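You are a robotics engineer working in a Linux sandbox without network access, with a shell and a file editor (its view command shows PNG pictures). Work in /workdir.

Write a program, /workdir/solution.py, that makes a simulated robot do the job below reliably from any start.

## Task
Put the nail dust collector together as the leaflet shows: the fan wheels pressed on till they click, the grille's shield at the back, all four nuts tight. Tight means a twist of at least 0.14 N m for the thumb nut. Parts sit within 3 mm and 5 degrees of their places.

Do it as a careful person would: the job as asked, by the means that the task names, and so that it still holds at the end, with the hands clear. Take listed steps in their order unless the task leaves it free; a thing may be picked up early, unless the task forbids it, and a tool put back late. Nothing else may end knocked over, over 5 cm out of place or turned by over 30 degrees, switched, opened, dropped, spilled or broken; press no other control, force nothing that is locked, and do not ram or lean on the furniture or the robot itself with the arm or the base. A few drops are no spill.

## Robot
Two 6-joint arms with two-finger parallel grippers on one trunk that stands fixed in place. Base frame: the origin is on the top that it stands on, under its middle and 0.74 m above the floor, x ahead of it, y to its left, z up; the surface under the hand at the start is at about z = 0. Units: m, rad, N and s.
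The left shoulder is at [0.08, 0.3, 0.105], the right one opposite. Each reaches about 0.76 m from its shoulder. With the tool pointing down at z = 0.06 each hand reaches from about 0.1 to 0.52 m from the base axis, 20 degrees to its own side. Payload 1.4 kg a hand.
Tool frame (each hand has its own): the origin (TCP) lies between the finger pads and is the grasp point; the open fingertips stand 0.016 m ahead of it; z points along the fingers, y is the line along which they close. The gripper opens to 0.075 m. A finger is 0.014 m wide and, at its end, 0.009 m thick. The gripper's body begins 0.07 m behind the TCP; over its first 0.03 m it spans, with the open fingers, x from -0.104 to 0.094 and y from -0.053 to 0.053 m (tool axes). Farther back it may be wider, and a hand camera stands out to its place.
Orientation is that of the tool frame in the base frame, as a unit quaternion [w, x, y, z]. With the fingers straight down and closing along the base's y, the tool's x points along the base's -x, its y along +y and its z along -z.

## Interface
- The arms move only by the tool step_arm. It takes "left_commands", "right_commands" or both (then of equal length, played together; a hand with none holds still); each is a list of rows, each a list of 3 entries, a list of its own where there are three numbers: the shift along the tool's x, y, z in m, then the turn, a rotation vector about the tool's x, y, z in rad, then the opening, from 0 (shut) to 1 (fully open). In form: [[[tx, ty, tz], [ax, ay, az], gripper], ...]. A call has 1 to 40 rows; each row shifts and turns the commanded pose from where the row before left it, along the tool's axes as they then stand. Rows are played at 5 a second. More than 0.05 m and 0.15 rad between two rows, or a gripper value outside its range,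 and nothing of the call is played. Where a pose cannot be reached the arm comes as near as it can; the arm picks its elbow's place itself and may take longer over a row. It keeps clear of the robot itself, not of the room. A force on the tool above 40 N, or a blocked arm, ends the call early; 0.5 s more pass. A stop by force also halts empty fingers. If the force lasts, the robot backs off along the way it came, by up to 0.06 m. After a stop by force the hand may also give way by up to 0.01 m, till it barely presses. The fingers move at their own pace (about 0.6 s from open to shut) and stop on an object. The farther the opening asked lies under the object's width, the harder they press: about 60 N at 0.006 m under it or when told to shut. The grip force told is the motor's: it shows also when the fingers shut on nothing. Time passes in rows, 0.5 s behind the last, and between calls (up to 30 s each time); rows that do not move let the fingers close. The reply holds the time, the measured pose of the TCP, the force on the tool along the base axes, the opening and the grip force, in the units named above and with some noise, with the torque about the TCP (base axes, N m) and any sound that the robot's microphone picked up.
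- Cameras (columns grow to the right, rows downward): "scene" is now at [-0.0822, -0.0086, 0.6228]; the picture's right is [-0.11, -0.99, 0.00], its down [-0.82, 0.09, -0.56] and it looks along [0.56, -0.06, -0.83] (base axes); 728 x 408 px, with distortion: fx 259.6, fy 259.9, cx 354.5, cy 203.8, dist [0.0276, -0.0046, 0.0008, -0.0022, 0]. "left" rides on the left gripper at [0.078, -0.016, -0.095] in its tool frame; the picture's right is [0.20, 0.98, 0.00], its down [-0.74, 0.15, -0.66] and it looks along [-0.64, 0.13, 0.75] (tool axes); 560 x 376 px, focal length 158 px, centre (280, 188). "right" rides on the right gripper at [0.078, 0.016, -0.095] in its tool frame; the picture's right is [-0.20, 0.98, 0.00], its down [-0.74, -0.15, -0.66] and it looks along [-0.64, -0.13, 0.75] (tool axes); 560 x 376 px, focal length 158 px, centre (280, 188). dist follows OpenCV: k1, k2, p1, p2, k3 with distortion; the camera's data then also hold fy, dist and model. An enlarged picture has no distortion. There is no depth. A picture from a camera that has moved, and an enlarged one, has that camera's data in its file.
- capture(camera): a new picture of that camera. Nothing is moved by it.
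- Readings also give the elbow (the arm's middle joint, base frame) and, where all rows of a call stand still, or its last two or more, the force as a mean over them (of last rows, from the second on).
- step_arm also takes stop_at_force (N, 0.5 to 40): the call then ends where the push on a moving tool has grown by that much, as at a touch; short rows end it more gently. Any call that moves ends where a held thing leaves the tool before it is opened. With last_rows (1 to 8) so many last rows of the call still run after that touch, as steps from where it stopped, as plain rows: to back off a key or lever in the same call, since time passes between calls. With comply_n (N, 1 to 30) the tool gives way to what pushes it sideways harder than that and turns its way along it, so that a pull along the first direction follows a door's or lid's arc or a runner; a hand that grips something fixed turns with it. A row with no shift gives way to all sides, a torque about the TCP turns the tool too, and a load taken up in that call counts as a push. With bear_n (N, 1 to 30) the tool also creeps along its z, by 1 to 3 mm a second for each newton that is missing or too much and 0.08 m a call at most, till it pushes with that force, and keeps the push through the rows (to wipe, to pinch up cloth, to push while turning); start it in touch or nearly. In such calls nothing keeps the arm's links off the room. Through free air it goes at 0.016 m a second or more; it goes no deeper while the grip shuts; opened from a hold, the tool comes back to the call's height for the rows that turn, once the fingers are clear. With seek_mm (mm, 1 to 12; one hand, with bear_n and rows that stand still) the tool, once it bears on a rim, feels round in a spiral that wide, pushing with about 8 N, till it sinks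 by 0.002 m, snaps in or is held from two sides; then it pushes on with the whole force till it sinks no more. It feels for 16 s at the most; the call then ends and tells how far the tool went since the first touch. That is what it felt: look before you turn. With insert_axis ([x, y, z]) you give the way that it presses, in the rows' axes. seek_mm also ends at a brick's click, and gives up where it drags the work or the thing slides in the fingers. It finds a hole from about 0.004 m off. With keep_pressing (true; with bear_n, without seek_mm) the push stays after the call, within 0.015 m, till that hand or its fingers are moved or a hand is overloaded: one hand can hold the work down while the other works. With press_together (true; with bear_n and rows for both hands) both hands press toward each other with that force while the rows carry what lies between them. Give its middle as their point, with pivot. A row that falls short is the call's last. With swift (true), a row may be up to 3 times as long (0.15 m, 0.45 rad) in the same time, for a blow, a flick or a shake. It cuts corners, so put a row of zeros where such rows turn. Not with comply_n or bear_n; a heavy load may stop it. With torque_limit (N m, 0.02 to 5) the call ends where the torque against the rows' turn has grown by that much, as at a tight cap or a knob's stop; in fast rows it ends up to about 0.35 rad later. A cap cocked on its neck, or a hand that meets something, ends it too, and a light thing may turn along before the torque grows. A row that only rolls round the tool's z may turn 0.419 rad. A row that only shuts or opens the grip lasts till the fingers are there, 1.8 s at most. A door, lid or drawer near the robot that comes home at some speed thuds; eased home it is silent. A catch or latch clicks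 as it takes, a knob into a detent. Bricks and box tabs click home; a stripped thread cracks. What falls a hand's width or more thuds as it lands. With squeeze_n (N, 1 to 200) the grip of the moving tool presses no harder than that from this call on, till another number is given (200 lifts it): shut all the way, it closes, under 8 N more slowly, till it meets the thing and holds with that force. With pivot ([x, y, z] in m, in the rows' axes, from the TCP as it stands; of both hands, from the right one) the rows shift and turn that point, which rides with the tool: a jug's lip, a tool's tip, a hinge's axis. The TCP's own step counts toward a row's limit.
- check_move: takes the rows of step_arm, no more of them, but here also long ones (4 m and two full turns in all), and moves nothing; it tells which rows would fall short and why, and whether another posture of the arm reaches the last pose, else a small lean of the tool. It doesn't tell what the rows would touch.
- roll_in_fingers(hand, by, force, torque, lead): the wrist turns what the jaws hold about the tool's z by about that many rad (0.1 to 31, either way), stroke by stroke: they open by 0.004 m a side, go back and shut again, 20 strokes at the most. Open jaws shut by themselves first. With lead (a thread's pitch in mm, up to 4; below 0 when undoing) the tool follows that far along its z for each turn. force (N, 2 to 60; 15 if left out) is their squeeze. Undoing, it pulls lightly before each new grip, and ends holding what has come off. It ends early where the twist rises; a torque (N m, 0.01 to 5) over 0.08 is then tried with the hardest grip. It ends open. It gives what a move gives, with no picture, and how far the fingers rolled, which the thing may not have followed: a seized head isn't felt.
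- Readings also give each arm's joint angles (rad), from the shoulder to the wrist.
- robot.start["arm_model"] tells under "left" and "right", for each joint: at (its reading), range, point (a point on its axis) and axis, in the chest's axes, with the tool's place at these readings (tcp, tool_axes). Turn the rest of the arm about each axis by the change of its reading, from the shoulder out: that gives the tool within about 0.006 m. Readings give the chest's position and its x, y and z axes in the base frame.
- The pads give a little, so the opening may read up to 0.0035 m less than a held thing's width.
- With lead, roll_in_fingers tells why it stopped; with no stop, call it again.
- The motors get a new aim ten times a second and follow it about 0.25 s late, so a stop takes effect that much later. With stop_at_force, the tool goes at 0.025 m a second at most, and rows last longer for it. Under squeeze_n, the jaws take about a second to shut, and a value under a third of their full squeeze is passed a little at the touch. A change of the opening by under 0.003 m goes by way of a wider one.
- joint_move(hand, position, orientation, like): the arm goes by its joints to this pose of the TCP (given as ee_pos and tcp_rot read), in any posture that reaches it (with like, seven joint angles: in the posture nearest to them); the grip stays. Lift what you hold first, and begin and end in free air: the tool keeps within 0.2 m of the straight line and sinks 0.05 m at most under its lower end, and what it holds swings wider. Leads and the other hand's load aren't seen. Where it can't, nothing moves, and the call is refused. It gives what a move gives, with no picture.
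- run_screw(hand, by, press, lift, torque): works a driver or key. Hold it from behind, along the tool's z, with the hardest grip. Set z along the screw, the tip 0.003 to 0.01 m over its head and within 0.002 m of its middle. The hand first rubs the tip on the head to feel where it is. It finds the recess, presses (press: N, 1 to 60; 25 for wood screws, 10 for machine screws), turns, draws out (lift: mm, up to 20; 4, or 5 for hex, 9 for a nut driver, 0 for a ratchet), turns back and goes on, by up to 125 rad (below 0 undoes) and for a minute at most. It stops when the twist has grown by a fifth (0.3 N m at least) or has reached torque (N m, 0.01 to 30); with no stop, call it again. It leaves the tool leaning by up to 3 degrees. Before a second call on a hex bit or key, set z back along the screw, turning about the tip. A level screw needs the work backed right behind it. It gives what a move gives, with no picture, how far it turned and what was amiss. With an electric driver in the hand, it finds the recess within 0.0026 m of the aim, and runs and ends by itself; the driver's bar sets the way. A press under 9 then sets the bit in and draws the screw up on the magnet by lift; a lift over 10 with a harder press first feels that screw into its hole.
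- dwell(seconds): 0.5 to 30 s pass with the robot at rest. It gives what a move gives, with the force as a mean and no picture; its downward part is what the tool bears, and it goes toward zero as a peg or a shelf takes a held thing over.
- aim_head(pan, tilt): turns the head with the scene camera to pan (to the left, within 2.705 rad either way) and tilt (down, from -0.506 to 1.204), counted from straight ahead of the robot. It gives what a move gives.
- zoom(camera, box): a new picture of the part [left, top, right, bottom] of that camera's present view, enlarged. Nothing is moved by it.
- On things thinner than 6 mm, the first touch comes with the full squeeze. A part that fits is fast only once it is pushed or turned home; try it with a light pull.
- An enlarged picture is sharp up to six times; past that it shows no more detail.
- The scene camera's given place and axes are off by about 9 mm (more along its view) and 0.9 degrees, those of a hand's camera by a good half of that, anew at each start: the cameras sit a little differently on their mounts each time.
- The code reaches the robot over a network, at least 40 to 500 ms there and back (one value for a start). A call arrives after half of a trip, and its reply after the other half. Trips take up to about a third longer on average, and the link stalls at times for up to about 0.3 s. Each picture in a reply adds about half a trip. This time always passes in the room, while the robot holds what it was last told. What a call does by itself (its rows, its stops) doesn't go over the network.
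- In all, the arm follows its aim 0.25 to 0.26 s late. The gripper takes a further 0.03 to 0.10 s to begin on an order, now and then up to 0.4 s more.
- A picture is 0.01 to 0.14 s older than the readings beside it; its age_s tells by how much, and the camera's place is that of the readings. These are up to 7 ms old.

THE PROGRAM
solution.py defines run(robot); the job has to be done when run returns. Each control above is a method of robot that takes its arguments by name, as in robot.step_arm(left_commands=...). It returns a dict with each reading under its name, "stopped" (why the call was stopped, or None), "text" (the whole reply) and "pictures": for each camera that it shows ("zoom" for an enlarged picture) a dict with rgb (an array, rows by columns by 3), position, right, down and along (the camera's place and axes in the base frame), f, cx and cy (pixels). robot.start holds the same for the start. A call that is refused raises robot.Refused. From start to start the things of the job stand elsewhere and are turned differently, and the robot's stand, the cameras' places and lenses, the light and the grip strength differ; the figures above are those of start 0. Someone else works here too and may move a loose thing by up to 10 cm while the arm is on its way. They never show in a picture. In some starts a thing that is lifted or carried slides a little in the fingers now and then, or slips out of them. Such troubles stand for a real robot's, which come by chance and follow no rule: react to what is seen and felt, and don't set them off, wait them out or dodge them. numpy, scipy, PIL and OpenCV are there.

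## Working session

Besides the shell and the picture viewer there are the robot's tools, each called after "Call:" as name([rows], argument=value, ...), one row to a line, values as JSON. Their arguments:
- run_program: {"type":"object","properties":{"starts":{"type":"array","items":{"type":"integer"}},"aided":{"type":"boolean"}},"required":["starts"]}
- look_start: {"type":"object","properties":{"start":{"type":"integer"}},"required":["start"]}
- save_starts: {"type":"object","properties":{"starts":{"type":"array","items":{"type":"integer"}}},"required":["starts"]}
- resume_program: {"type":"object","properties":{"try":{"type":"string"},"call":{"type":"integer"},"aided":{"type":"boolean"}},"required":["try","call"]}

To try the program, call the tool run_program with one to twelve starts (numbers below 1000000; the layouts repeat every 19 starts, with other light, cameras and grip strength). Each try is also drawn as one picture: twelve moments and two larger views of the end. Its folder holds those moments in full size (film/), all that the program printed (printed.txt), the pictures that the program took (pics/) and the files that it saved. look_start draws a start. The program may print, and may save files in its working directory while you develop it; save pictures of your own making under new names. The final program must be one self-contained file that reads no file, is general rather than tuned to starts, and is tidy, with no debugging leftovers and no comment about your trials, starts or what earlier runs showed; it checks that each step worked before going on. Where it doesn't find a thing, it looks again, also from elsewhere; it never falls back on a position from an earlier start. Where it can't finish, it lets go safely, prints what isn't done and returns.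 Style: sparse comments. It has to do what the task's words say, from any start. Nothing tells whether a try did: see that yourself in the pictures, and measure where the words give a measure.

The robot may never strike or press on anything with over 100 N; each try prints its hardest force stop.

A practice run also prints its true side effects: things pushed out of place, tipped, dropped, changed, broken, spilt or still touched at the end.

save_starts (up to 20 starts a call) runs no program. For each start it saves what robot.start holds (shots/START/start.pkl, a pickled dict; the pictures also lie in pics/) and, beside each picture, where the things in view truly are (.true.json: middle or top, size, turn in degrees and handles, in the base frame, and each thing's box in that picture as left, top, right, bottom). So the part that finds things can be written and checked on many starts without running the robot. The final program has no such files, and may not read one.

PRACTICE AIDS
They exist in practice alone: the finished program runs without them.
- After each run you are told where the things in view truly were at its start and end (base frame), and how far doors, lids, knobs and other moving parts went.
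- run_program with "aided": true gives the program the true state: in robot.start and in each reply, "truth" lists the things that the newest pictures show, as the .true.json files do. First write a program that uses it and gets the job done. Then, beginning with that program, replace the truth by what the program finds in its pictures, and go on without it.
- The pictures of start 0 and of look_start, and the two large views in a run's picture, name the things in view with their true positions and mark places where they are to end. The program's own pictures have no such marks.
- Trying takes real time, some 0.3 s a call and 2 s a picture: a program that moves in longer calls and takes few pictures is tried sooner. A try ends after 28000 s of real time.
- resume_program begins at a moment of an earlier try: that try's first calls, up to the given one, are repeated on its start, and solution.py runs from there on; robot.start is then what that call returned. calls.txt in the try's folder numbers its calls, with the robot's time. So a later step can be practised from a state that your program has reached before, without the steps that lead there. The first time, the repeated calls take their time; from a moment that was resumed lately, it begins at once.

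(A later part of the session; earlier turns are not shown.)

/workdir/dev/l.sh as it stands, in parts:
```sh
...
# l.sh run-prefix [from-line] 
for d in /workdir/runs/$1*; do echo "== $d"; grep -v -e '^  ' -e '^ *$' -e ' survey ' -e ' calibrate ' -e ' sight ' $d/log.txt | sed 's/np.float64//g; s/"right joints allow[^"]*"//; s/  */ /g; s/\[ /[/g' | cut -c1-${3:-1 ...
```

```bash
cd /workdir; cat src/s7_spot.py; cat src/s3_view.py
```

```text
# ---------------------------------------------------------------- spotting parts by colour and silhouette

SKINS = dict(SHAPES, filter=Shape(*[(x, 0, 3, 84, 8.8) for x in (-38, 38)], *[(0, y, 79, 3, 8.8) for y in (-40.5, 40.5)],
                                  (0, 0, 6.2, 40.3, 20.3)),
             rest=Shape((0, 0, 194, 47, 11), (0, 0, 186, 42, 31)))
TABLE_MIDDLE, TABLE_RADIUS = np.array([.41, -.31]), .54
ONE_WAY = 'case', 'closed', 'grille'
WOOD = np.array([.15, .21])
MERIT = dict(case=.24, closed=.2, grille=.33, rest=.2, guard=.34, filter=.14, wheel=.2, motor=.14, nut=.14)


def ramp(x, low, high):
    return np.clip((x - low) / (high - low), 0, 1)


def disc(radius):
    return cv2.getStructuringElement(cv2.MORPH_ELLIPSE, (2 * int(radius) + 1,) * 2)


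def evidence(kind, warm, yellow, dark):
    """How much each pixel looks like the part, from log(R/G), log(G/B) and its darkness against the table."""
    gold = ramp(yellow - warm, .2, .4) * ramp(warm, 0, .1)
    black = ramp(dark, .2, .65) * ramp(-yellow, -.3, -.15) * ramp(warm, -.35, -.2)
    grey = ramp(-yellow - warm, -.3, -.16) * ramp(warm, -.25, -.15) * ramp(yellow, -.2, -.1)
    return {
        'case': lambda: grey,
        'closed': lambda: np.maximum(grey, evidence('grille', warm, yellow, dark)),
        'motor': lambda: np.maximum(gold, black),
        'gold': lambda: gold,
        'wheel': lambda: ramp(-warm - yellow, .1, .5) * ramp(-yellow, .05, .25),
        'guard': lambda: np.maximum(ramp(dark, .15, .6) * ramp(-yellow, -.35, -.15) * ramp(warm, -.2, -.1),
                                    grey * ramp(dark, 0, .2)),
        'filter': lambda: ramp(-warm, .08, .28) * ramp(yellow, -.2, 0),
        'grille': lambda: ramp(warm - .35 * yellow, .14, .25) * ramp(yellow, -.05, .07),
        'nut': lambda: black,
        'rest': lambda: np.maximum(ramp(warm - yellow, .15, .35) * ramp(-yellow, -.12, -.02), .6 * black),
    }[kind]().astype(np.float32)


def is_wood(warm, yellow, dark):
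    return (cv2.blur(yellow - warm, (3, 3)) < .12) & (warm + yellow > .15) & (dark < .6)


def hulls(shape, T):
    circle = np.linspace(0, 2 * np.pi, 20, endpoint=False)
    for p in shape.prisms:
        rim = (np.c_[np.cos(circle), np.sin(circle)] * p[2] if len(p) == 4
               else np.array([[1, 1], [1, -1], [-1, -1], [-1, 1]]) * p[2:4]) / 2 + p[:2]
        yield move(T, np.vstack([np.c_[rim, np.full(len(rim), z)] for z in (0, p[-1])]))


def top_view(view, centre, half, cell, level):
    """The picture laid out on a level plane: places, which of them are seen, and their tints against the wood."""
    xy = np.asarray(centre) + cell * np.stack(np.mgrid[-half:half + 1, -half:half + 1], -1)
    X = move(inv(view.T), np.dstack([xy, np.full(xy.shape[:2], level)]))
    u = view.project(X)
    known = view.shows(u, 0) & (X[..., 2] > .02)
    warm, yellow, light = np.moveaxis(view.sample(view.tints, u), 2, 0)
    wood = known & (np.abs(yellow - warm - .05) < .1) & (np.abs(warm - WOOD[0]) < .13)
    if wood.sum() < 100:
        return xy, known, warm, yellow, np.percentile(view.tints[..., 2], 70) - light
    size = 2 * int(.06 / cell) + 1
    share = cv2.blur(wood.astype(np.float32), (size, size))
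    local = (cv2.blur(light * wood, (size, size)) + .03 * np.median(light[wood])) / (share + .03)
    return xy, known, warm + WOOD[0] - np.median(warm[wood]), yellow + WOOD[1] - np.median(yellow[wood]), local - light


def spot(view, kind, centre, radius, count, yaws=None, floor=0.):
    """Likely places of an upright part within radius of centre, as (score, pose), the best first."""
    shape, eye = SKINS[kind], view.T[:3, 3]
    cell = np.clip(shape.half.max() / 30, .0015, .005)
    level = floor + shape.prisms[0][-1] * .6
    pad = int((np.hypot(*shape.half) + shape.top + .012) / cell)
    xy, known, *tints = top_view(view, centre, int(radius / cell) + pad, cell, level)
    E = evidence(kind, *tints)
    if kind in ('guard', 'grille', 'wheel', 'closed'):
        E = cv2.morphologyEx(E * known, cv2.MORPH_CLOSE, disc({'wheel': 3, 'guard': 2}.get(kind, 1)))
    if floor and kind == 'nut':
        E = cv2.morphologyEx(E, cv2.MORPH_OPEN, disc(2))
    E = (E * known).astype(np.float32)
    if yaws is None:
        yaws = [0] if shape.round else np.arange(0, 360 if kind in ONE_WAY else 180, 5) * DEG
    scores = []
    for yaw in yaws:
        inside = np.zeros((2 * pad + 1,) * 2, np.uint8)
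        for P in hulls(shape, flat(*centre, yaw, floor)):
            cast = eye[:2] + (P[:, :2] - eye[:2]) * (eye[2] - level) / np.maximum(eye[2] - P[:, 2:], .01)
            corners = ((cast - centre) / cell + pad)[:, ::-1] * 16
            cv2.fillConvexPoly(inside, cv2.convexHull(corners.astype(np.int32)), 1, shift=4)
        around = cv2.dilate(inside, disc(4)) - inside
        template = inside / inside.sum() - around / max(around.sum(), 1) * (2 if kind in ('nut', 'motor') else 1)
        scores.append(cv2.matchTemplate(E, template.astype(np.float32), cv2.TM_CCORR))
    best, turn = np.max(scores, 0), np.argmax(scores, 0)
    xy = xy[pad:-pad, pad:-pad]
    best[np.linalg.norm(xy - centre, axis=2) > radius] = 0
    if not floor:
        wood, seen = (cv2.blur(m.astype(np.float32), (2 * pad + 1,) * 2) for m in (known & is_wood(*tints), known))
        best *= ramp(wood / (seen + 1e-3), .05, .25)[pad:-pad, pad:-pad]
    if kind in ('motor', 'nut'):
        gold = cv2.blur(evidence('gold', *tints) * known, (19, 19))[pad:-pad, pad:-pad]
        best *= ramp(gold, .01, .08) if kind == 'motor' else ramp(-gold, -.15, -.05)
    found = []
    while len(found) < count and best.max() > .15:
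        i = np.unravel_index(best.argmax(), best.shape)
        found.append((float(best[i]), flat(*xy[i], yaws[turn[i]], floor)))
        best[np.linalg.norm(xy - xy[i], axis=2) < 1.6 * shape.half.min()] = 0
    return found


def mosaic(tiles, f=1080):
    size = (np.array([1.3, 1.08]) * f).astype(int)
    rgb = np.zeros((size[1], size[0], 3), np.uint8)
    for tile in tiles:
        k = f / tile['f']
        shift = size / 2 - .5 - k * (np.array([tile['cx'], tile['cy']]) - .5)
        cv2.warpAffine(tile['rgb'], np.c_[k * np.eye(2), shift], size.tolist(), rgb, borderMode=cv2.BORDER_TRANSPARENT)
    return View(dict(tiles[0], rgb=rgb, f=f, cx=size[0] / 2, cy=size[1] / 2))


def cover_robot(view, q):
    joints, ball = chain(q)[1], unit(np.random.default_rng(0).normal(size=(60, 3)))
    links = (([*FOOT, 0], joints[1], .04), (joints[1], joints[2], .045), (joints[2], joints[3], .055),
             ([0, 0, 0], [-.06, 0, .3], .058))
    plate = [(FOOT[0] + x, FOOT[1] + y, 0) for x in (-.042, .042) for y in (-.105, .105)]
    for points in [np.vstack([a + ball * radius, b + ball * radius]) for a, b, radius in links] + [plate]:
        X = move(inv(view.T), points)
        if np.sum(X[:, 2] > .02) > 2:
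            view.cover(X[X[:, 2] > .02])


def turned_guesses(view, kind, T):
    """A tall part's silhouette may merge with its neighbours, so other turns follow the likeliest one."""
    for turn in (0, 90, 30, -30, 60, -60):
        for flip in (0, 180) if kind in ONE_WAY else (0,):
            yaws = yaw_of(T) + (turn + flip + np.arange(-14, 15, 2)) * DEG
            found = spot(view, kind, T[:2, 3], .08, 1, yaws)
            yield found[0][1] if found else T


def find(view, kind, centre, radius, count=1, slack=1., lenience=0.):
    """Up to count parts on the table near a place, by colour and then by their edges, as (merit, pose)."""
    shape, camera, found = SHAPES[kind], inv(view.T), []
    spread = np.r_[.008, .008, np.array([.002, .004, .004]) * slack, .001 if shape.round else .06]
    candidates = spot(view, kind, centre, radius, count + 3)
    for score, T in candidates:
        if score < .65 * candidates[:count][-1][0]:
            break
        span = np.clip(shape.half.max() / 4, .008, .03) * view.f / (camera @ T)[2, 3]
        fits = []
        for guess in turned_guesses(view, kind, T) if shape.top > .025 and not shape.round else [T]:
            fits.append(locate(view, shape, camera @ guess, spread, span, rounds=1 - shape.round))
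            T, quality, _ = max(fits, key=lambda fit: fit[1])
            if quality > .55 and (kind not in ONE_WAY or len(fits) % 2 == 0) or score < candidates[0][0] and len(fits) > 1:
                break
        if .25 < quality < .6 and not shape.round:
            again = locate(view, shape, camera @ levelled(view.T @ T), spread, span)
            T, quality = again[:2] if again[1] > quality else (T, quality)
        found.append((score * quality, view.T @ T))
    best = []
    for merit, T in sorted(found, key=lambda f: -f[0]):
        if merit > MERIT[kind] * (1 - lenience) and all(apart(T, other) > 1.6 * shape.half.min() for _, other in best):
            best.append((merit, T))
    return best[:count]


def resting(shape, T, eye, ground):
    """T slid along the line of sight until the part touches what lies under it."""
    slides = np.outer(np.arange(-.1, .12, MM), unit(move(T, shape.top / 2 * UP) - eye))
    return pose(slides[np.argmax(ground.clearance(move(T, shape.skin) + slides[:, None]) < 0)]) @ T


def tumbles(kind):
    """The ways in which a fallen part may be turned about its middle."""
    shape = SHAPES[kind]
    leans = np.arange(9) * np.pi / 8 if kind in TUMBLERS else np.arange(4) * min(.011 / shape.half.min(), .25)
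    middle = pose(shape.top / 2 * UP)
    for lean in leans:
        count = max(int(14 * np.sin(lean)), 8) if 0 < lean < 3 else 1
        for way in np.arange(count) * 2 * np.pi / count:
            yield middle @ pose(R=rot(lean * rot([0, 0, way])[0])) @ inv(middle)


def find_fallen(sights, kind, near, ground, seats):
    """How a fallen part lies and how well that matches, from views paired with what may hide it in them."""
    shape = FALLEN[kind]

    def match(view, others, T, slack):
        spread = np.array([.004, .004, .004, .12, .12, .001 if shape.round else .08]) * slack
        seen, quality, _ = locate(view, shape, inv(view.T) @ T, spread, 15, others, rounds=0)
        # The longer the edges that a pose explains, the likelier it is.
        return len(view.visible(shape, seen, others)[0]) * seen[2, 3] / view.f * (quality - .25), quality, view.T @ seen

    guesses = []
    for view, others in sights:
        for _, place in spot(view, kind, near[:2, 3], .045, 1, floor=max(near[2, 3], MM)):
            fits = [match(view, others, resting(shape, place @ tumble, view.T[:3, 3], ground), 1) for tumble in tumbles(kind)]
            guesses += [T for _, _, T in sorted(fits, key=lambda fit: -fit[0])[:6]]
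            guesses += [seat for seat in seats if apart(seat, place) < .03]
    best = -np.inf, 0, near
    for T in guesses:
        fits = [(0, 0, T)]
        for slack, (view, others) in product((.7, .25), sights):
            fits.append(match(view, others, fits[-1][2], slack))
        score, quality = np.mean([fit[:2] for fit in fits[-len(sights):]], 0)
        best = max(best, (score, quality, fits[-1][2]), key=lambda fit: fit[0])
    return best[2], best[1]


def find_stud(view, base):
    """Where a stud stands on the grille, from its grey tip against the copper, and how clearly it shows."""
    grid = np.arange(-4, 4, .15) * MM
    shifts = np.stack(np.meshgrid(grid, grid, 0), -1).reshape(-1, 3)
    T, radius = inv(view.T) @ base, 2.3 * MM
    tip = move(T, shifts + .0098 * UP)
    u = view.project(tip)
    ahead = unit(view.project(tip + T[:3, 2] * MM) - u).mean(0)
    angles = np.r_[np.linspace(-1, 1, 13), [-1, 1] * 4] * np.pi / 2
    normal = np.outer(np.cos(angles), ahead) + np.outer(np.sin(angles), ahead[::-1] * [-1, 1])
    outline = normal - np.outer(np.r_[np.zeros(13), np.repeat([.3, .6, .9, 1.2], 2)], ahead)
    size = radius * view.f / tip[:, 2].mean()
    outer, inner = (view.sample(view.tints, u[:, None] + (outline + k * normal) * size)[..., 0] for k in (.2, -.2))
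    contrast = np.clip(outer - inner, -.1, .3).mean(1)
    return base @ pose(shifts[contrast.argmax()]), contrast.max()


def find_leaflet(views, facing):
    """The leaning board whose pale outline matches best, among those that face a point."""
    corners = np.array([(-208, -91, 2), (208, -91, 2), (208, 55, 265), (-208, 55, 265), (-208, -91, 2)]) * MM
    P = np.vstack([np.linspace(a, b, 14)[1:-1] for a, b in zip(corners, corners[1:])])
    sides = unit(np.diff(corners, axis=0))
    along, inward = np.repeat(sides, 12, 0), np.repeat(np.roll(sides, -1, 0), 12, 0)

    def match(view, pale, T, shifts):
        u, ahead, inner, outer = (view.project(move(inv(view.T) @ T, P + step) + shifts @ view.T[:3, :3])
                                  for step in (0, along * MM, inward * .01, inward * -.01))
        inner, outer = view.sample(pale, inner), view.sample(pale, outer)
        edge = view.strength(u, unit(ahead - u)[..., ::-1] * [-1, 1])
        return np.where(view.shows(u), inner * (edge + 1 - outer), .4).mean(1)

    pales = []
    for view in views:
        tint = view.tints[..., :2].sum(2)
        wood = view.project(move(inv(view.T), np.random.default_rng(0).uniform([.05, -.3, 0], [.35, 0, 0], (200, 3))))
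        pales.append(ramp(np.median(view.sample(tint, wood[None])) - tint, .08, .2).astype(np.float32))
    centre = polar(.33, -1.05)
    best = 0, flat(*centre, np.arctan2(*(centre - facing)[::-1]) - np.pi / 2)
    for radius, step, turn, fine in ((.16, .008, 45, 3), (.016, .002, 4, .5)):
        T, grid = best[1], np.arange(-radius, radius, step)
        shifts = np.stack(np.meshgrid(grid, grid, 0), -1).reshape(-1, 1, 3)
        for yaw in np.arange(-turn, turn, fine) * DEG:
            score = sum(match(view, pale, T @ flat(0, 0, yaw), shifts) for view, pale in zip(views, pales))
            if score.max() > best[0]:
                best = score.max(), pose(shifts[score.argmax(), 0]) @ T @ flat(0, 0, yaw)
    return best[1]


def find_table(view, things):
    """The outline of the wooden top, kept a little inside its edges; the robot stands on it too."""
    xy, known, *tints = top_view(view, TABLE_MIDDLE, 130, .005, 0.)
    wood = cv2.morphologyEx((known & is_wood(*tints)).astype(np.uint8), cv2.MORPH_OPEN, disc(4))
    count, labels, sizes, _ = cv2.connectedComponentsWithStats(cv2.erode(wood, disc(2)))
    points = [xy[labels == 1 + sizes[1:, cv2.CC_STAT_AREA].argmax()]] if count > 1 else []
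    points += [footprint(t.shape, t.T, -.005) for t in things] + [[FOOT, FOOT * [1, -1], (-.05, -.15)]]
    return cv2.convexHull(np.vstack(points).astype(np.float32))[:, 0]


# ---------------------------------------------------------------- pictures and edge fitting

class View:
    def __init__(self, picture):
        rgb = np.asarray(picture['rgb'])
        self.f, self.centre = picture['f'], np.array([picture['cx'], picture['cy']]) - .5
        if picture.get('dist') is not None:
            ideal = np.array([[self.f, 0, self.centre[0]], [0, self.f, self.centre[1]], [0, 0, 1]])
            real = ideal.copy()
            real[1, 1] = picture['fy']
            rgb = cv2.undistort(rgb, real, np.asarray(picture['dist'], float), None, ideal)
        self.rgb = rgb
        self.size = np.array(rgb.shape[1::-1])
        self.log = np.log(cv2.GaussianBlur(rgb.astype(np.float32), (0, 0), .7) + 40)
        U, _, V = np.linalg.svd(np.c_[picture['right'], picture['down'], picture['along']])
        self.T = pose(picture['position'], U @ V)
        self.mask = np.zeros(rgb.shape[:2], np.uint8)

    def project(self, X):
        return X[..., :2] / np.maximum(X[..., 2:], 1e-3) * self.f + self.centre

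    def shows(self, u, border=3):
        i = np.rint(np.clip(u, 0, self.size - 1)).astype(int)
        return ((u > border) & (u < self.size - 1 - border)).all(-1) & (self.mask[i[..., 1], i[..., 0]] == 0)

    def cover(self, X):
        hull = cv2.convexHull(np.clip(self.project(X), -2e4, 2e4).astype(np.int32))
        cv2.fillConvexPoly(self.mask, hull, 1)

    @staticmethod
    def sample(image, u):
        u = u.astype(np.float32)
        return cv2.remap(image, u[..., 0], u[..., 1], cv2.INTER_LINEAR, borderMode=cv2.BORDER_REPLICATE)

    def visible(self, shape, T, others=(), gap=3., most=900):
        """Edge points in sight of a shape at T (camera frame), with their pixels and normals."""
        eye = inv(T)[:3, 3]
        E = shape.outline(eye)
        X = move(T, E[:, :3])
        u = self.project(X)
        along = self.project(X + E[:, 3:6] @ T[:3, :3].T * MM) - u
        normal = unit(along)[:, ::-1] * [-1, 1]
        wall = self.project(X + np.outer(np.minimum(E[:, 6], .02), T[:3, 2])) - u
        ok = (X[:, 2] > .03) & self.shows(u) & ((E[:, 6] == 1) | (np.abs((wall * normal).sum(1)) > 4))
        walk = np.cumsum(np.minimum(np.linalg.norm(np.diff(u, axis=0, prepend=u[:1]), axis=1) / gap, 1))
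        ok &= np.diff(np.floor(walk), prepend=0) > 0
        ok &= np.cumsum(ok) % (ok.sum() // most + 1) == 0
        ok[ok] = ~shape.hides(E[ok, :3], eye)
        for other, place in others:
            ok[ok] = ~other.hides(move(inv(place), X[ok]), inv(place)[:3, 3])
        return E[ok, :3], u[ok], normal[ok]

    def edges(self, u, normal, reach):
        """Offsets and strengths of the three strongest edges along each normal."""
        s = np.arange(-reach - 1, reach + 1.01, .5)
        line = u[:, None] + normal[:, None] * s[:, None]
        along = (normal[:, ::-1] * [-1, 1])[:, None]
        profile = sum(self.sample(self.log, line + along * k) for k in (-1.2, 0, 1.2)) / 3
        slope = np.linalg.norm(profile[:, 2:] - profile[:, :-2], axis=2)
        a, b, c = slope[:, :-2], slope[:, 1:-1], slope[:, 2:]
        peak = np.where((b > a) & (b >= c) & (b > .012) & self.shows(line[:, 2:-2], 1), b, 0)
        offset = s[2:-2] + .25 * (a - c) / np.minimum(a - 2 * b + c, -1e-9)
        best = np.argsort(-peak, 1)[:, :3]
        return np.take_along_axis(offset, best, 1), np.take_along_axis(peak, best, 1)

    def fit(self, shape, T, spread, reaches=(8, 4, 2.5), others=()):
        """Refines T on the picture's edges; spread is its uncertainty in the shape's own axes.

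        Returns the pose, the share of the edges that were found and the information gained.
        """
        guess, prior = T, np.diag(np.asarray(spread, float) ** -2)
        for reach in reaches:
            P, u, normal = self.visible(shape, T, others)
            if len(P) < 12:
                return guess, 0., 0 * prior
            offset, strength = self.edges(u, normal, reach)
            merit = np.minimum(strength / .08, 1) * np.sqrt(strength / np.maximum(strength[:, :1], 1e-9))
            rows = np.arange(len(P))
            for scale in np.geomspace(reach / 1.5, max(reach / 4, .6), 5):
                X = move(T, P)
                miss = ((self.project(X) - u) * normal).sum(1)[:, None] - offset
                vote = merit / (1 + (miss / scale) ** 2) ** 2
                miss, vote = miss[rows, vote.argmax(1)], vote.max(1)
                push = np.c_[normal, -(normal * X[:, :2] / X[:, 2:]).sum(1)] * self.f / X[:, 2:] @ T[:3, :3]
                J = np.c_[push, np.cross(P, push)]
                weighted = J.T * vote / (2 * scale) ** 2
                information = weighted @ J
                T = T @ twist(-np.linalg.solve(information + prior, weighted @ miss + prior @ untwist(inv(guess) @ T)))
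        aligned = np.divide(*self.slopes(self.project(move(T, P))[None], normal))[0] > .85
        found = (np.abs(miss) < 1) & (vote > .05) & aligned
        weakest = np.linalg.eigvals(np.linalg.solve(normal.T @ normal + np.eye(2), normal[found].T @ normal[found]))
        return T, (found.mean() + weakest.real.min()) / 2, information

    @cached_property
    def tints(self):
        r, g, b = np.moveaxis(np.log(cv2.GaussianBlur(self.rgb.astype(np.float32), (0, 0), .6) + 6), 2, 0)
        return np.dstack([r - g, g - b, (r + g + b) / 3])

    @cached_property
    def gradient(self):
        smooth = cv2.GaussianBlur(self.log, (0, 0), 1.2)
        gx, gy = (cv2.Sobel(smooth, cv2.CV_32F, *k) / 8 for k in ((1, 0), (0, 1)))
        return np.dstack([(gx * gx).sum(2), 2 * (gx * gy).sum(2), (gy * gy).sum(2)])

    def slopes(self, u, normal):
        """The squared gradient at each pixel along the normal, and in all."""
        xx, xy, yy = np.moveaxis(self.sample(self.gradient, u), -1, 0)
        a, b = np.moveaxis(normal.astype(np.float32), -1, 0)
        return np.maximum(xx * a * a + xy * a * b + yy * b * b, 0), xx + yy + 1e-9

    def strength(self, u, normal):
        across, total = self.slopes(u, normal)
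        return np.minimum(np.sqrt(across) / .03, 1) * (across / (total + 1e-4)) ** 2

    def search(self, shape, T, span, others=(), count=3):
        """The best matches as (score, pose) when the outline is shifted by up to span pixels."""
        P, _, normal = self.visible(shape, T, others, gap=6, most=500)
        if len(P) < 8:
            return [(0., T)]
        X = move(T, P)
        u = self.project(X)
        pan, tilt = (self.project(X @ rot(a / self.f).T) - u for a in np.eye(3)[:2])
        s = np.arange(-span, span + .1, 1.5)
        score = np.array([self.strength(u + a * pan + s[:, None, None] * tilt, normal).mean(1) for a in s])
        peaks = sorted(np.argwhere(score == cv2.dilate(score, np.ones((3, 3)))), key=lambda p: -score[tuple(p)])
        return [(score[i, j], pose(R=rot(np.array([s[i], s[j], 0]) / self.f)) @ T) for i, j in peaks[:count]]
```

```bash
cd /workdir; awk '$1>=1194 && $1<=1221' runs/046_start111/log.txt | sed 's/np.float64//g' | cut -c1-160; echo; awk '$1>=538 && $1<=620' runs/046_start105/log.txt | sed 's/np.float64//g; s/  */ /g' | cut -c1-200; cat dev/o.py; cat dev/e23.py; sed -n 110,210p src/s1_geom.py
```

```text
1194 2004s STOPPED step_arm stopped in row 21 (right hand): the held thing left the tool; the commanded pose is now the measured one 
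1194 2004s TROUBLE the arm was stopped: stopped in row 21 (right hand): the held thing left the tool; the commanded pose is now the measured one 
1207 2014s measure closed 0.71 [-1.1  0.6  1.   0.2  0.1 -0.3] #151
1207 2014s survey rest [((0.19), 324.0, 26.0)] 
1207 2014s bring rest inf [(inf, None)] None 
1207 2014s TROUBLE the rest is out of reach 
1220 2025s measure closed 0.71 [ 0.  -0.   1.   0.2  0.   0. ] #152
1220 2025s survey rest [((0.23), 324.0, 26.0)] 
1220 2025s bring rest inf [(inf, None)] None 
1220 2025s TROUBLE the rest is out of reach 

538 772s measure case 0.81 [-0. -0. -0.1 0. 0. -0. ] #101
538 772s survey grille [((0.76), 178.0, -175.0)] 
538 772s survey rest [((0.48), 752.0, -432.0)] 
538 772s survey filter [] 
538 772s survey nut [((0.52), 310.0, -314.0), ((0.47), 264.0, -353.0), ((0.35), 352.0, -198.0)] 
546 790s examine filter 0 [ 347. -134.1 64.8] [ 347. -134.1 64.8] 0 #102
546 790s examine filter 0 [ 347. -134.1 64.8] [ 347. -134.1 64.8] 0 #103
550 793s search filter [ 347. -134.1] [] [(0.26, 390.0, -241.0, 16.0)] #104
558 804s examine filter 0.42 [ 390.2 -241.1 16.5] [ 384.7 -243.1 22.4] 17 #105
558 804s examine filter 0.42 [ 390.2 -241.1 16.5] [ 384.7 -243.1 22.4] 17 #106
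568 822s measure case 0.83 [-0. -0. -0.2 0. 0. -0. ] #107
568 822s survey grille [((0.76), 178.0, -175.0)] 
568 822s survey rest [((0.48), 757.0, -435.0)] 
568 822s survey filter [] 
568 822s survey nut [((0.54), 310.0, -314.0), ((0.44), 264.0, -353.0), ((0.34), 352.0, -198.0)] 
572 837s search filter [ 174.6 -335.5] [] [] #108
576 842s search filter [403.8 -28.3] [] [] #109
580 848s search filter [ 54.2 -100.1] [] [] #110
584 852s search filter [190.4 35.5] [] [(0.16, 272.0, -78.0, 64.0)] #111
588 856s search filter [ 323.3 -156.2] [] [(0.16, 272.0, -78.0, 64.0), (0.24, 350.0, -263.0, 16.0)] #112
592 862s search filter [ 336.3 -416.8] [] [(0.16, 272.0, -78.0, 64.0), (0.24, 350.0, -263.0, 16.0)] #113
596 866s search filter [ 560. -300.] [] [(0.16, 272.0, -78.0, 64.0), (0.24, 350.0, -263.0, 16.0)] #114
600 870s search filter [ 623.6 -505.7] [] [(0.16, 272.0, -78.0, 64.0), (0.24, 350.0, -263.0, 16.0)] #115
604 877s search filter [253.8 -29.1] [] [(0.16, 272.0, -78.0, 64.0), (0.24, 350.0, -263.0, 16.0)] #116
612 888s examine filter 0.4 [ 349.6 -263.2 16.5] [ 381.8 -244. 17.6] 22 #117
612 888s examine filter 0.4 [ 349.6 -263.2 16.5] [ 381.8 -244. 17.6] 22 #118
620 907s examine filter 0 [271.7 -78.1 64.5] [271.7 -78.1 64.5] 0 #119
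620 907s examine filter 0 [271.7 -78.1 64.5] [271.7 -78.1 64.5] 0 #120
620 907s TROUBLE no filter is in sight 
import sys,glob
sys.path.insert(0,'/workdir/dev')
from vt import sheet
r=sorted(glob.glob(f'/workdir/runs/{sys.argv[1]}*'))[-1];n=[int(x) for x in sys.argv[2:]]
sheet([f'{r}/o{i:03d}.jpg' for i in n],'/workdir/view/a.png',min(3,len(n)) if len(n)!=4 else 2)


def experiment(job):
    global ORDER
    random = np.random.default_rng(int(job.robot.start['pictures']['scene']['rgb'].astype(np.int64).sum()))
    ORDER = [('motor', 0)]
    plain_follow, plain_carry, plain_put, left = Arm.follow, Job.carry_case, Job.put, dict(case=1, put=1, armed=0)
    def drop(arm, path, pace, share):
        fine = np.vstack([np.linspace(a, b, 6)[1:] for a, b in zip([arm.target, *path], path)])
        plain_follow(arm, list(fine[:max(int(len(fine) * share), 2)]), pace)
        T = arm.tool @ inv(job.grip)
        note('DROP', job.held.kind, T[:3, 3] / MM, 'lean', round(lean_of(T) / DEG))
        arm.grip(width_of(job.held.kind) + .012); plain_follow(arm, [above(arm.target, .05)], .01); arm.grip(0)
        raise Trouble('dropped for a test')
    def follow(arm, path, pace=.03, **options):
        if left['armed'] and len(path) > 3 and pace == left['armed']:
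            left['armed'] = 0
            drop(arm, path, pace, random.uniform(.15, .65))
        return plain_follow(arm, path, pace, **options)
    def carry(self, place):
        if left['case']: left.update(case=0, armed=.012)
        return plain_carry(self, place)
    def put(self, T):
        if left['put'] and random.random() < .6: left.update(put=0, armed=.03)
        try: return plain_put(self, T)
        finally: left['armed'] = 0
    Arm.follow, Job.carry_case, Job.put = follow, carry, put
    job.work()
Q_ZERO = np.array([0, 0, 1, 0, 1, 0]) * np.pi / 2
Q_LOW = np.array([-1.2, -1.45, .52, -1.46, .4, -1.96])
Q_HIGH = np.array([2.2, 1.95, 2.95, 1.46, 2.74, 1.96])
TOOL_ZERO = pose([.5653, -.3, .385], [[0, 0, 1], [0, 1, 0], [-1, 0, 0]])
BASE, SHOULDER = np.eye(6)[:2]
# The fingers as a stack of blocks: distance from the tip, extent backward and thickness, in mm.
FINGER = (0, 8, 9), (14.5, 32, 9.5), (32, 60, 17), (56, 92, 24)
# How far the arm stands from its nominal place; the calibration fills it in.
STAND = np.zeros(3)


def chain(q):
    """Tool pose, and a point on each joint's axis with its direction."""
    R, t = np.eye(3), STAND
    points, axes = [], []
    for p, a, angle in zip(JOINT_POINTS, JOINT_AXES, q - Q_ZERO):
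        points.append(R @ p + t)
        axes.append(R @ a)
        R = R @ rot(a * angle)
        t = points[-1] - R @ p
    return pose(t, R) @ TOOL_ZERO, np.array(points), np.array(axes)


def fk(q):
    return chain(q)[0]


def ik(T, slack=0.):
    wrist = move(T, [-.044, 0, -.1664]) - STAND
    q1 = np.arctan2(*(wrist[:2] - FOOT)[::-1])
    R = rot([0, 0, -q1]) @ T[:3, :3] @ TOOL_ZERO[:3, :3].T
    pitch = np.arctan2(-R[2, 0], R[0, 0])
    r = np.hypot(*(wrist[:2] - FOOT)) - .02 - .0739 * np.cos(pitch)
    z = wrist[2] - .105 + .0739 * np.sin(pitch)
    upper, fore = .264, np.hypot(.245, .06)
    cosine = (r * r + z * z - upper * upper - fore * fore) / (2 * upper * fore)
    if abs(cosine) > 1:
        return None
    bend = np.arccos(cosine)
    q2 = np.arctan2(r, z) - np.arctan2(fore * np.sin(bend), upper + fore * cosine)
    q3 = bend + np.arctan2(.06, .245)
    q = np.array([q1, q2, q3, pitch - q2 - q3 + np.pi / 2,
                  np.arccos(np.clip(R[1, 0], -1, 1)), np.arctan2(-R[1, 2], R[1, 1])])
    return q if np.all(q > Q_LOW - slack) and np.all(q < Q_HIGH + slack) else None


def sag(q):
    """How far the links bend beyond the motors under their own weight."""
    T, points, axes = chain(q)
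    centres = np.array([points[1:3].mean(0), points[2:4].mean(0), points[4], move(T, [-.03, 0, -.09])])
    masses = np.array([1.2, 1, .4, .9]) * (np.arange(6)[:, None] < [2, 3, 4, 6])
    levers = masses @ centres - masses.sum(1, keepdims=True) * points
    return np.cross(levers, axes)[:, 2] * 9.8 * np.array([0, .07, .08, .2, .3, 0]) * DEG


def shifted(q, step):
    """The posture that moves the tool by a small step, giving up some of its direction at a joint's limit."""
    goal = pose(step) @ fk(q)
    exact = ik(goal)
    if exact is not None:
        return exact
    for _ in range(3):
        T, points, axes = chain(q)
        J = np.c_[np.cross(axes, T[:3, 3] - points), axes * .05].T
        miss = np.r_[goal[:3, 3] - T[:3, 3], rotvec(goal[:3, :3] @ T[:3, :3].T) * .05]
        for _ in range(2):
            new = q + J.T @ np.linalg.solve(J @ J.T + 1e-5 * np.eye(6), miss)
            J = J * ((new > Q_LOW) & (new < Q_HIGH))
        q = np.clip(new, Q_LOW, Q_HIGH)
    return q


def above(q, height):
    for _ in range(4):
        q = shifted(q, UP * height / 4)
    return q


def polar(reach, bearing):
    return FOOT + reach * np.array([np.cos(bearing), np.sin(bearing)])


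def reach_of(T):
    return np.linalg.norm(T[:2, 3] - FOOT)


def bearing_of(T):
    return np.arctan2(*(T[:2, 3] - FOOT)[::-1])


def hand_points(gap):
    """Points on the surface of the fingers, the gripper's body and its camera, in the tool frame."""
    points = []
    for s, back, thick in FINGER:
        for side, y in product((-1, 1), gap / MM / 2 + np.linspace(0, thick, 2 + (thick > 10))):
            points += [(x, side * y, 16 - s) for x in np.linspace(-back, 7 + s * .08, int(back / 7) + 2)]
            points += [(8 + s * .08, side * y, 8 - s * 1.1)]
    points += [(x, y, z) for x in (-104, -75, -45, -15, 16) for y in (-53, -26, 0, 26, 53) for z in (-70, -100)]
    points += [(x, y, z) for x in (45, 70, 96) for y in (-3, 37) for z in (-84, -120)]
    points += [(x - 44, y, z) for x, y in ((38, 0), (0, 38), (-38, 0), (0, -38)) for z in (-135, -175)]
    return np.array(points) * MM
```

View /workdir/runs/046_start111/film.png

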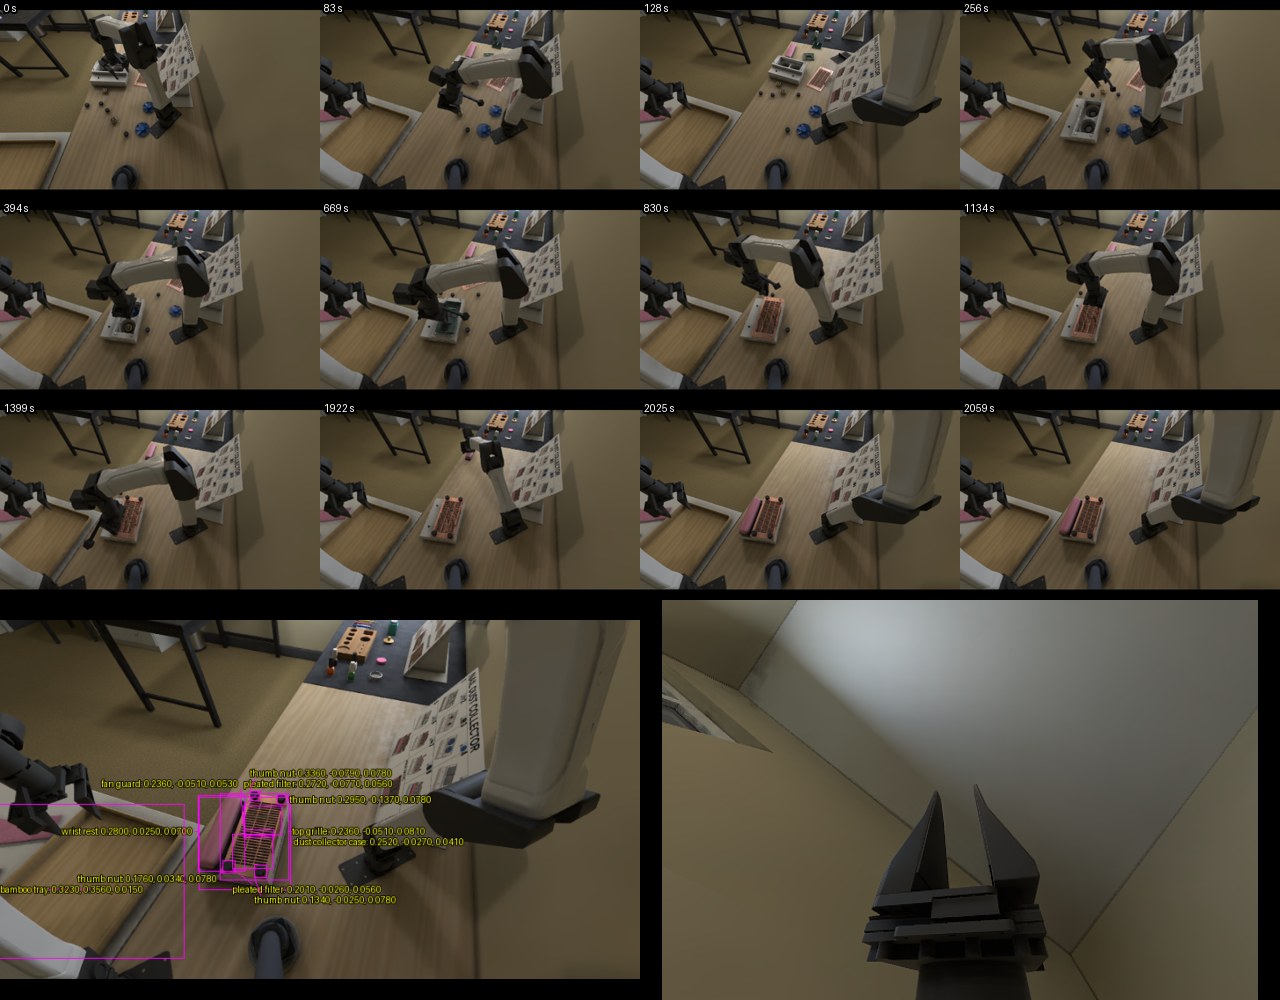

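```bash
cd /workdir; python3 dev/o.py 046_start105 105 106 117 118; ls runs/046_start105/pics | wc -l; ls runs/046_start105/pics | grep -E "^0?(55[0-8]|61[0-2])"; sed -n 1,100p src/s6_calib.py; grep -n "def locate" -A22 src/*.py
```

```text
536
550_zoom.json
550_zoom.png
551_zoom.json
551_zoom.png
552_zoom.json
552_zoom.png
556_zoom.json
556_zoom.png
611_scene.json
611_scene.png
612_zoom.json
612_zoom.png


# ---------------------------------------------------------------- calibration on the case

DOWN = np.diag([-1., 1, -1])
GOOD = .45


def locate(view, shape, T, spread, span, others=(), enough=.6, rounds=2):
    """Searches span pixels round T (camera frame); returns the best pose, its quality and its information."""
    spread, random = np.asarray(spread, float), np.random.default_rng(0)
    best = T, 0., np.zeros((6, 6))
    for count in (0, 8, 24, 24, 24)[:rounds + 1]:
        guesses = [(T, best[0])[i % 2] @ twist(random.normal(size=6) * spread * 1.2) for i in range(count)] or [T]
        starts = sorted((s for guess in guesses for s in view.search(shape, guess, span, others)), key=lambda s: -s[0])
        for _, start in starts[:2 + count // 8]:
            result = view.fit(shape, start, spread, (8, 5, 3, 2.5), others)
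            if best[1] < result[1] < enough:
                result = max(result, view.fit(shape, result[0], spread, (10, 6, 4, 2.5), others), key=lambda r: r[1])
            best = max(best, result, key=lambda r: r[1])
            if best[1] > enough:
                break
        if best[1] > enough:
            break
    if shape.slatted and spread[0] > MM:
        # One slat looks like the next, so every place along them is tried.
        starts = [best[0] @ flat(x, 0) for x in (inv(best[0]) @ T)[0, 3] + np.arange(-.028, .029, .004)]
        best = max([view.fit(shape, start, spread, (10, 6, 3, 2.5), others) for start in starts] + [best], key=lambda r: r[1])
    return best


class Calibration:
    """Joint offsets (6), camera mount (6) and height of the stand (1), from views of the case on the table.

    The readings are taken to give the true place of the fingertips in the first posture.
    """
    SPREAD = np.r_[np.array([.5, .7, 1.3, 3.2, 1.8, 3]) * DEG, np.array([4, 4, 6]) * MM, [.5 * DEG] * 3, 3 * MM]

    def __init__(self, arm):
        self.arm, self.home = arm, arm.reading
        self.x = np.zeros(13)
        self.stands, self.sights = [], []
        self.apply()

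    def apply(self):
        arm = self.arm
        arm.offset, arm.mount = self.x[:6].copy(), CAMERA @ twist(self.x[6:12])
        STAND[:] = (fk(self.home) - fk(self.home + arm.error(self.home)))[:3, 3] + (self.x[12] - 2 * MM) * UP

    def new_stand(self, T):
        self.stands.append(T)
        self.solve()

    def slopes(self, q, stand):
        tool, points, axes = chain(q)
        T = self.stands[stand]
        seen = inv(tool @ self.arm.mount) @ T
        joints = -adjoint(inv(T)) @ np.c_[np.cross(points, axes), axes].T
        home, points, axes = chain(self.home + self.arm.offset)
        J = np.zeros((6, 13 + 3 * len(self.stands)))
        J[:, :6], J[:, 6:12], J[2, 12] = joints, -adjoint(inv(seen)), -1
        J[:3, :6] += (np.cross(axes, home[:3, 3] - points) @ T[:3, :3]).T
        J[[0, 1, 5], 13 + 3 * stand + np.arange(3)] = 1
        return seen, J, joints @ joints.T * (.06 * DEG) ** 2 + np.diag(np.repeat([.4 * MM, .15 * DEG], 3) ** 2)

    def solve(self):
        prior = np.r_[self.SPREAD, [.012, .012, .04] * len(self.stands)] ** -2
        for _ in range(4):
            H, b = np.diag(prior), prior * np.r_[self.x, np.zeros(3 * len(self.stands))]
            for reading, stand, T, covariance in self.sights:
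                seen, J, noise = self.slopes(reading + self.arm.error(reading), stand)
                miss, weight = untwist(inv(T) @ seen), np.linalg.inv(noise + covariance)
                weight /= 1 + miss @ weight @ miss / 40 * (len(self.sights) > 2)
                H, b = H + J.T @ weight @ J, b + J.T @ weight @ miss
            step = -np.linalg.solve(H, b)
            self.x += step[:13]
            self.stands = [T @ flat(*d) for T, d in zip(self.stands, step[13:].reshape(-1, 3))]
            self.apply()
        self.covariance = np.linalg.inv(H)

    def expect(self, q):
        seen, J, noise = self.slopes(q, len(self.stands) - 1)
        return seen, np.sqrt(np.diag(J @ self.covariance @ J.T + noise))

    def gain(self, q):
        _, J, noise = self.slopes(q, len(self.stands) - 1)
        return np.linalg.slogdet(np.eye(6) + np.linalg.solve(noise, J @ self.covariance @ J.T))[1]

    def add(self, view, others):
        """Returns whether the case was found in the view."""
        seen, spread = self.expect(self.arm.q)
        span = np.clip(3 * spread[:2].max() * view.f / seen[2, 3], 5, 55)
        spread = spread * 1.2 + np.repeat([MM, .3 * DEG], 3)
        T, quality, information = locate(view, SHAPES['case'], seen, spread, span, others, rounds=4)
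        note('sight', round(quality, 2), untwist(inv(seen) @ T) / MMDEG, pic=(view, SHAPES['case'], T))
        if quality > GOOD:
            self.sights.append((self.arm.reading, len(self.stands) - 1, T, np.linalg.inv(information + np.eye(6))))
            self.solve()
        return quality > GOOD
src/s6_calib.py:9:def locate(view, shape, T, spread, span, others=(), enough=.6, rounds=2):
src/s6_calib.py-10-    """Searches span pixels round T (camera frame); returns the best pose, its quality and its information."""
src/s6_calib.py-11-    spread, random = np.asarray(spread, float), np.random.default_rng(0)
src/s6_calib.py-12-    best = T, 0., np.zeros((6, 6))
src/s6_calib.py-13-    for count in (0, 8, 24, 24, 24)[:rounds + 1]:
src/s6_calib.py-14-        guesses = [(T, best[0])[i % 2] @ twist(random.normal(size=6) * spread * 1.2) for i in range(count)] or [T]
src/s6_calib.py-15-        starts = sorted((s for guess in guesses for s in view.search(shape, guess, span, others)), key=lambda s: -s[0])
src/s6_calib.py-16-        for _, start in starts[:2 + count // 8]:
src/s6_calib.py-17-            result = view.fit(shape, start, spread, (8, 5, 3, 2.5), others)
src/s6_calib.py-18-            if best[1] < result[1] < enough:
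src/s6_calib.py-19-                result = max(result, view.fit(shape, result[0], spread, (10, 6, 4, 2.5), others), key=lambda r: r[1])
src/s6_calib.py-20-            best = max(best, result, key=lambda r: r[1])
src/s6_calib.py-21-            if best[1] > enough:
src/s6_calib.py-22-                break
src/s6_calib.py-23-        if best[1] > enough:
src/s6_calib.py-24-            break
src/s6_calib.py-25-    if shape.slatted and spread[0] > MM:
src/s6_calib.py-26-        # One slat looks like the next, so every place along them is tried.
src/s6_calib.py-27-        starts = [best[0] @ flat(x, 0) for x in (inv(best[0]) @ T)[0, 3] + np.arange(-.028, .029, .004)]
src/s6_calib.py-28-        best = max([view.fit(shape, start, spread, (10, 6, 3, 2.5), others) for start in starts] + [best], key=lambda r: r[1])
src/s6_calib.py-29-    return best
src/s6_calib.py-30-
src/s6_calib.py-31-
```

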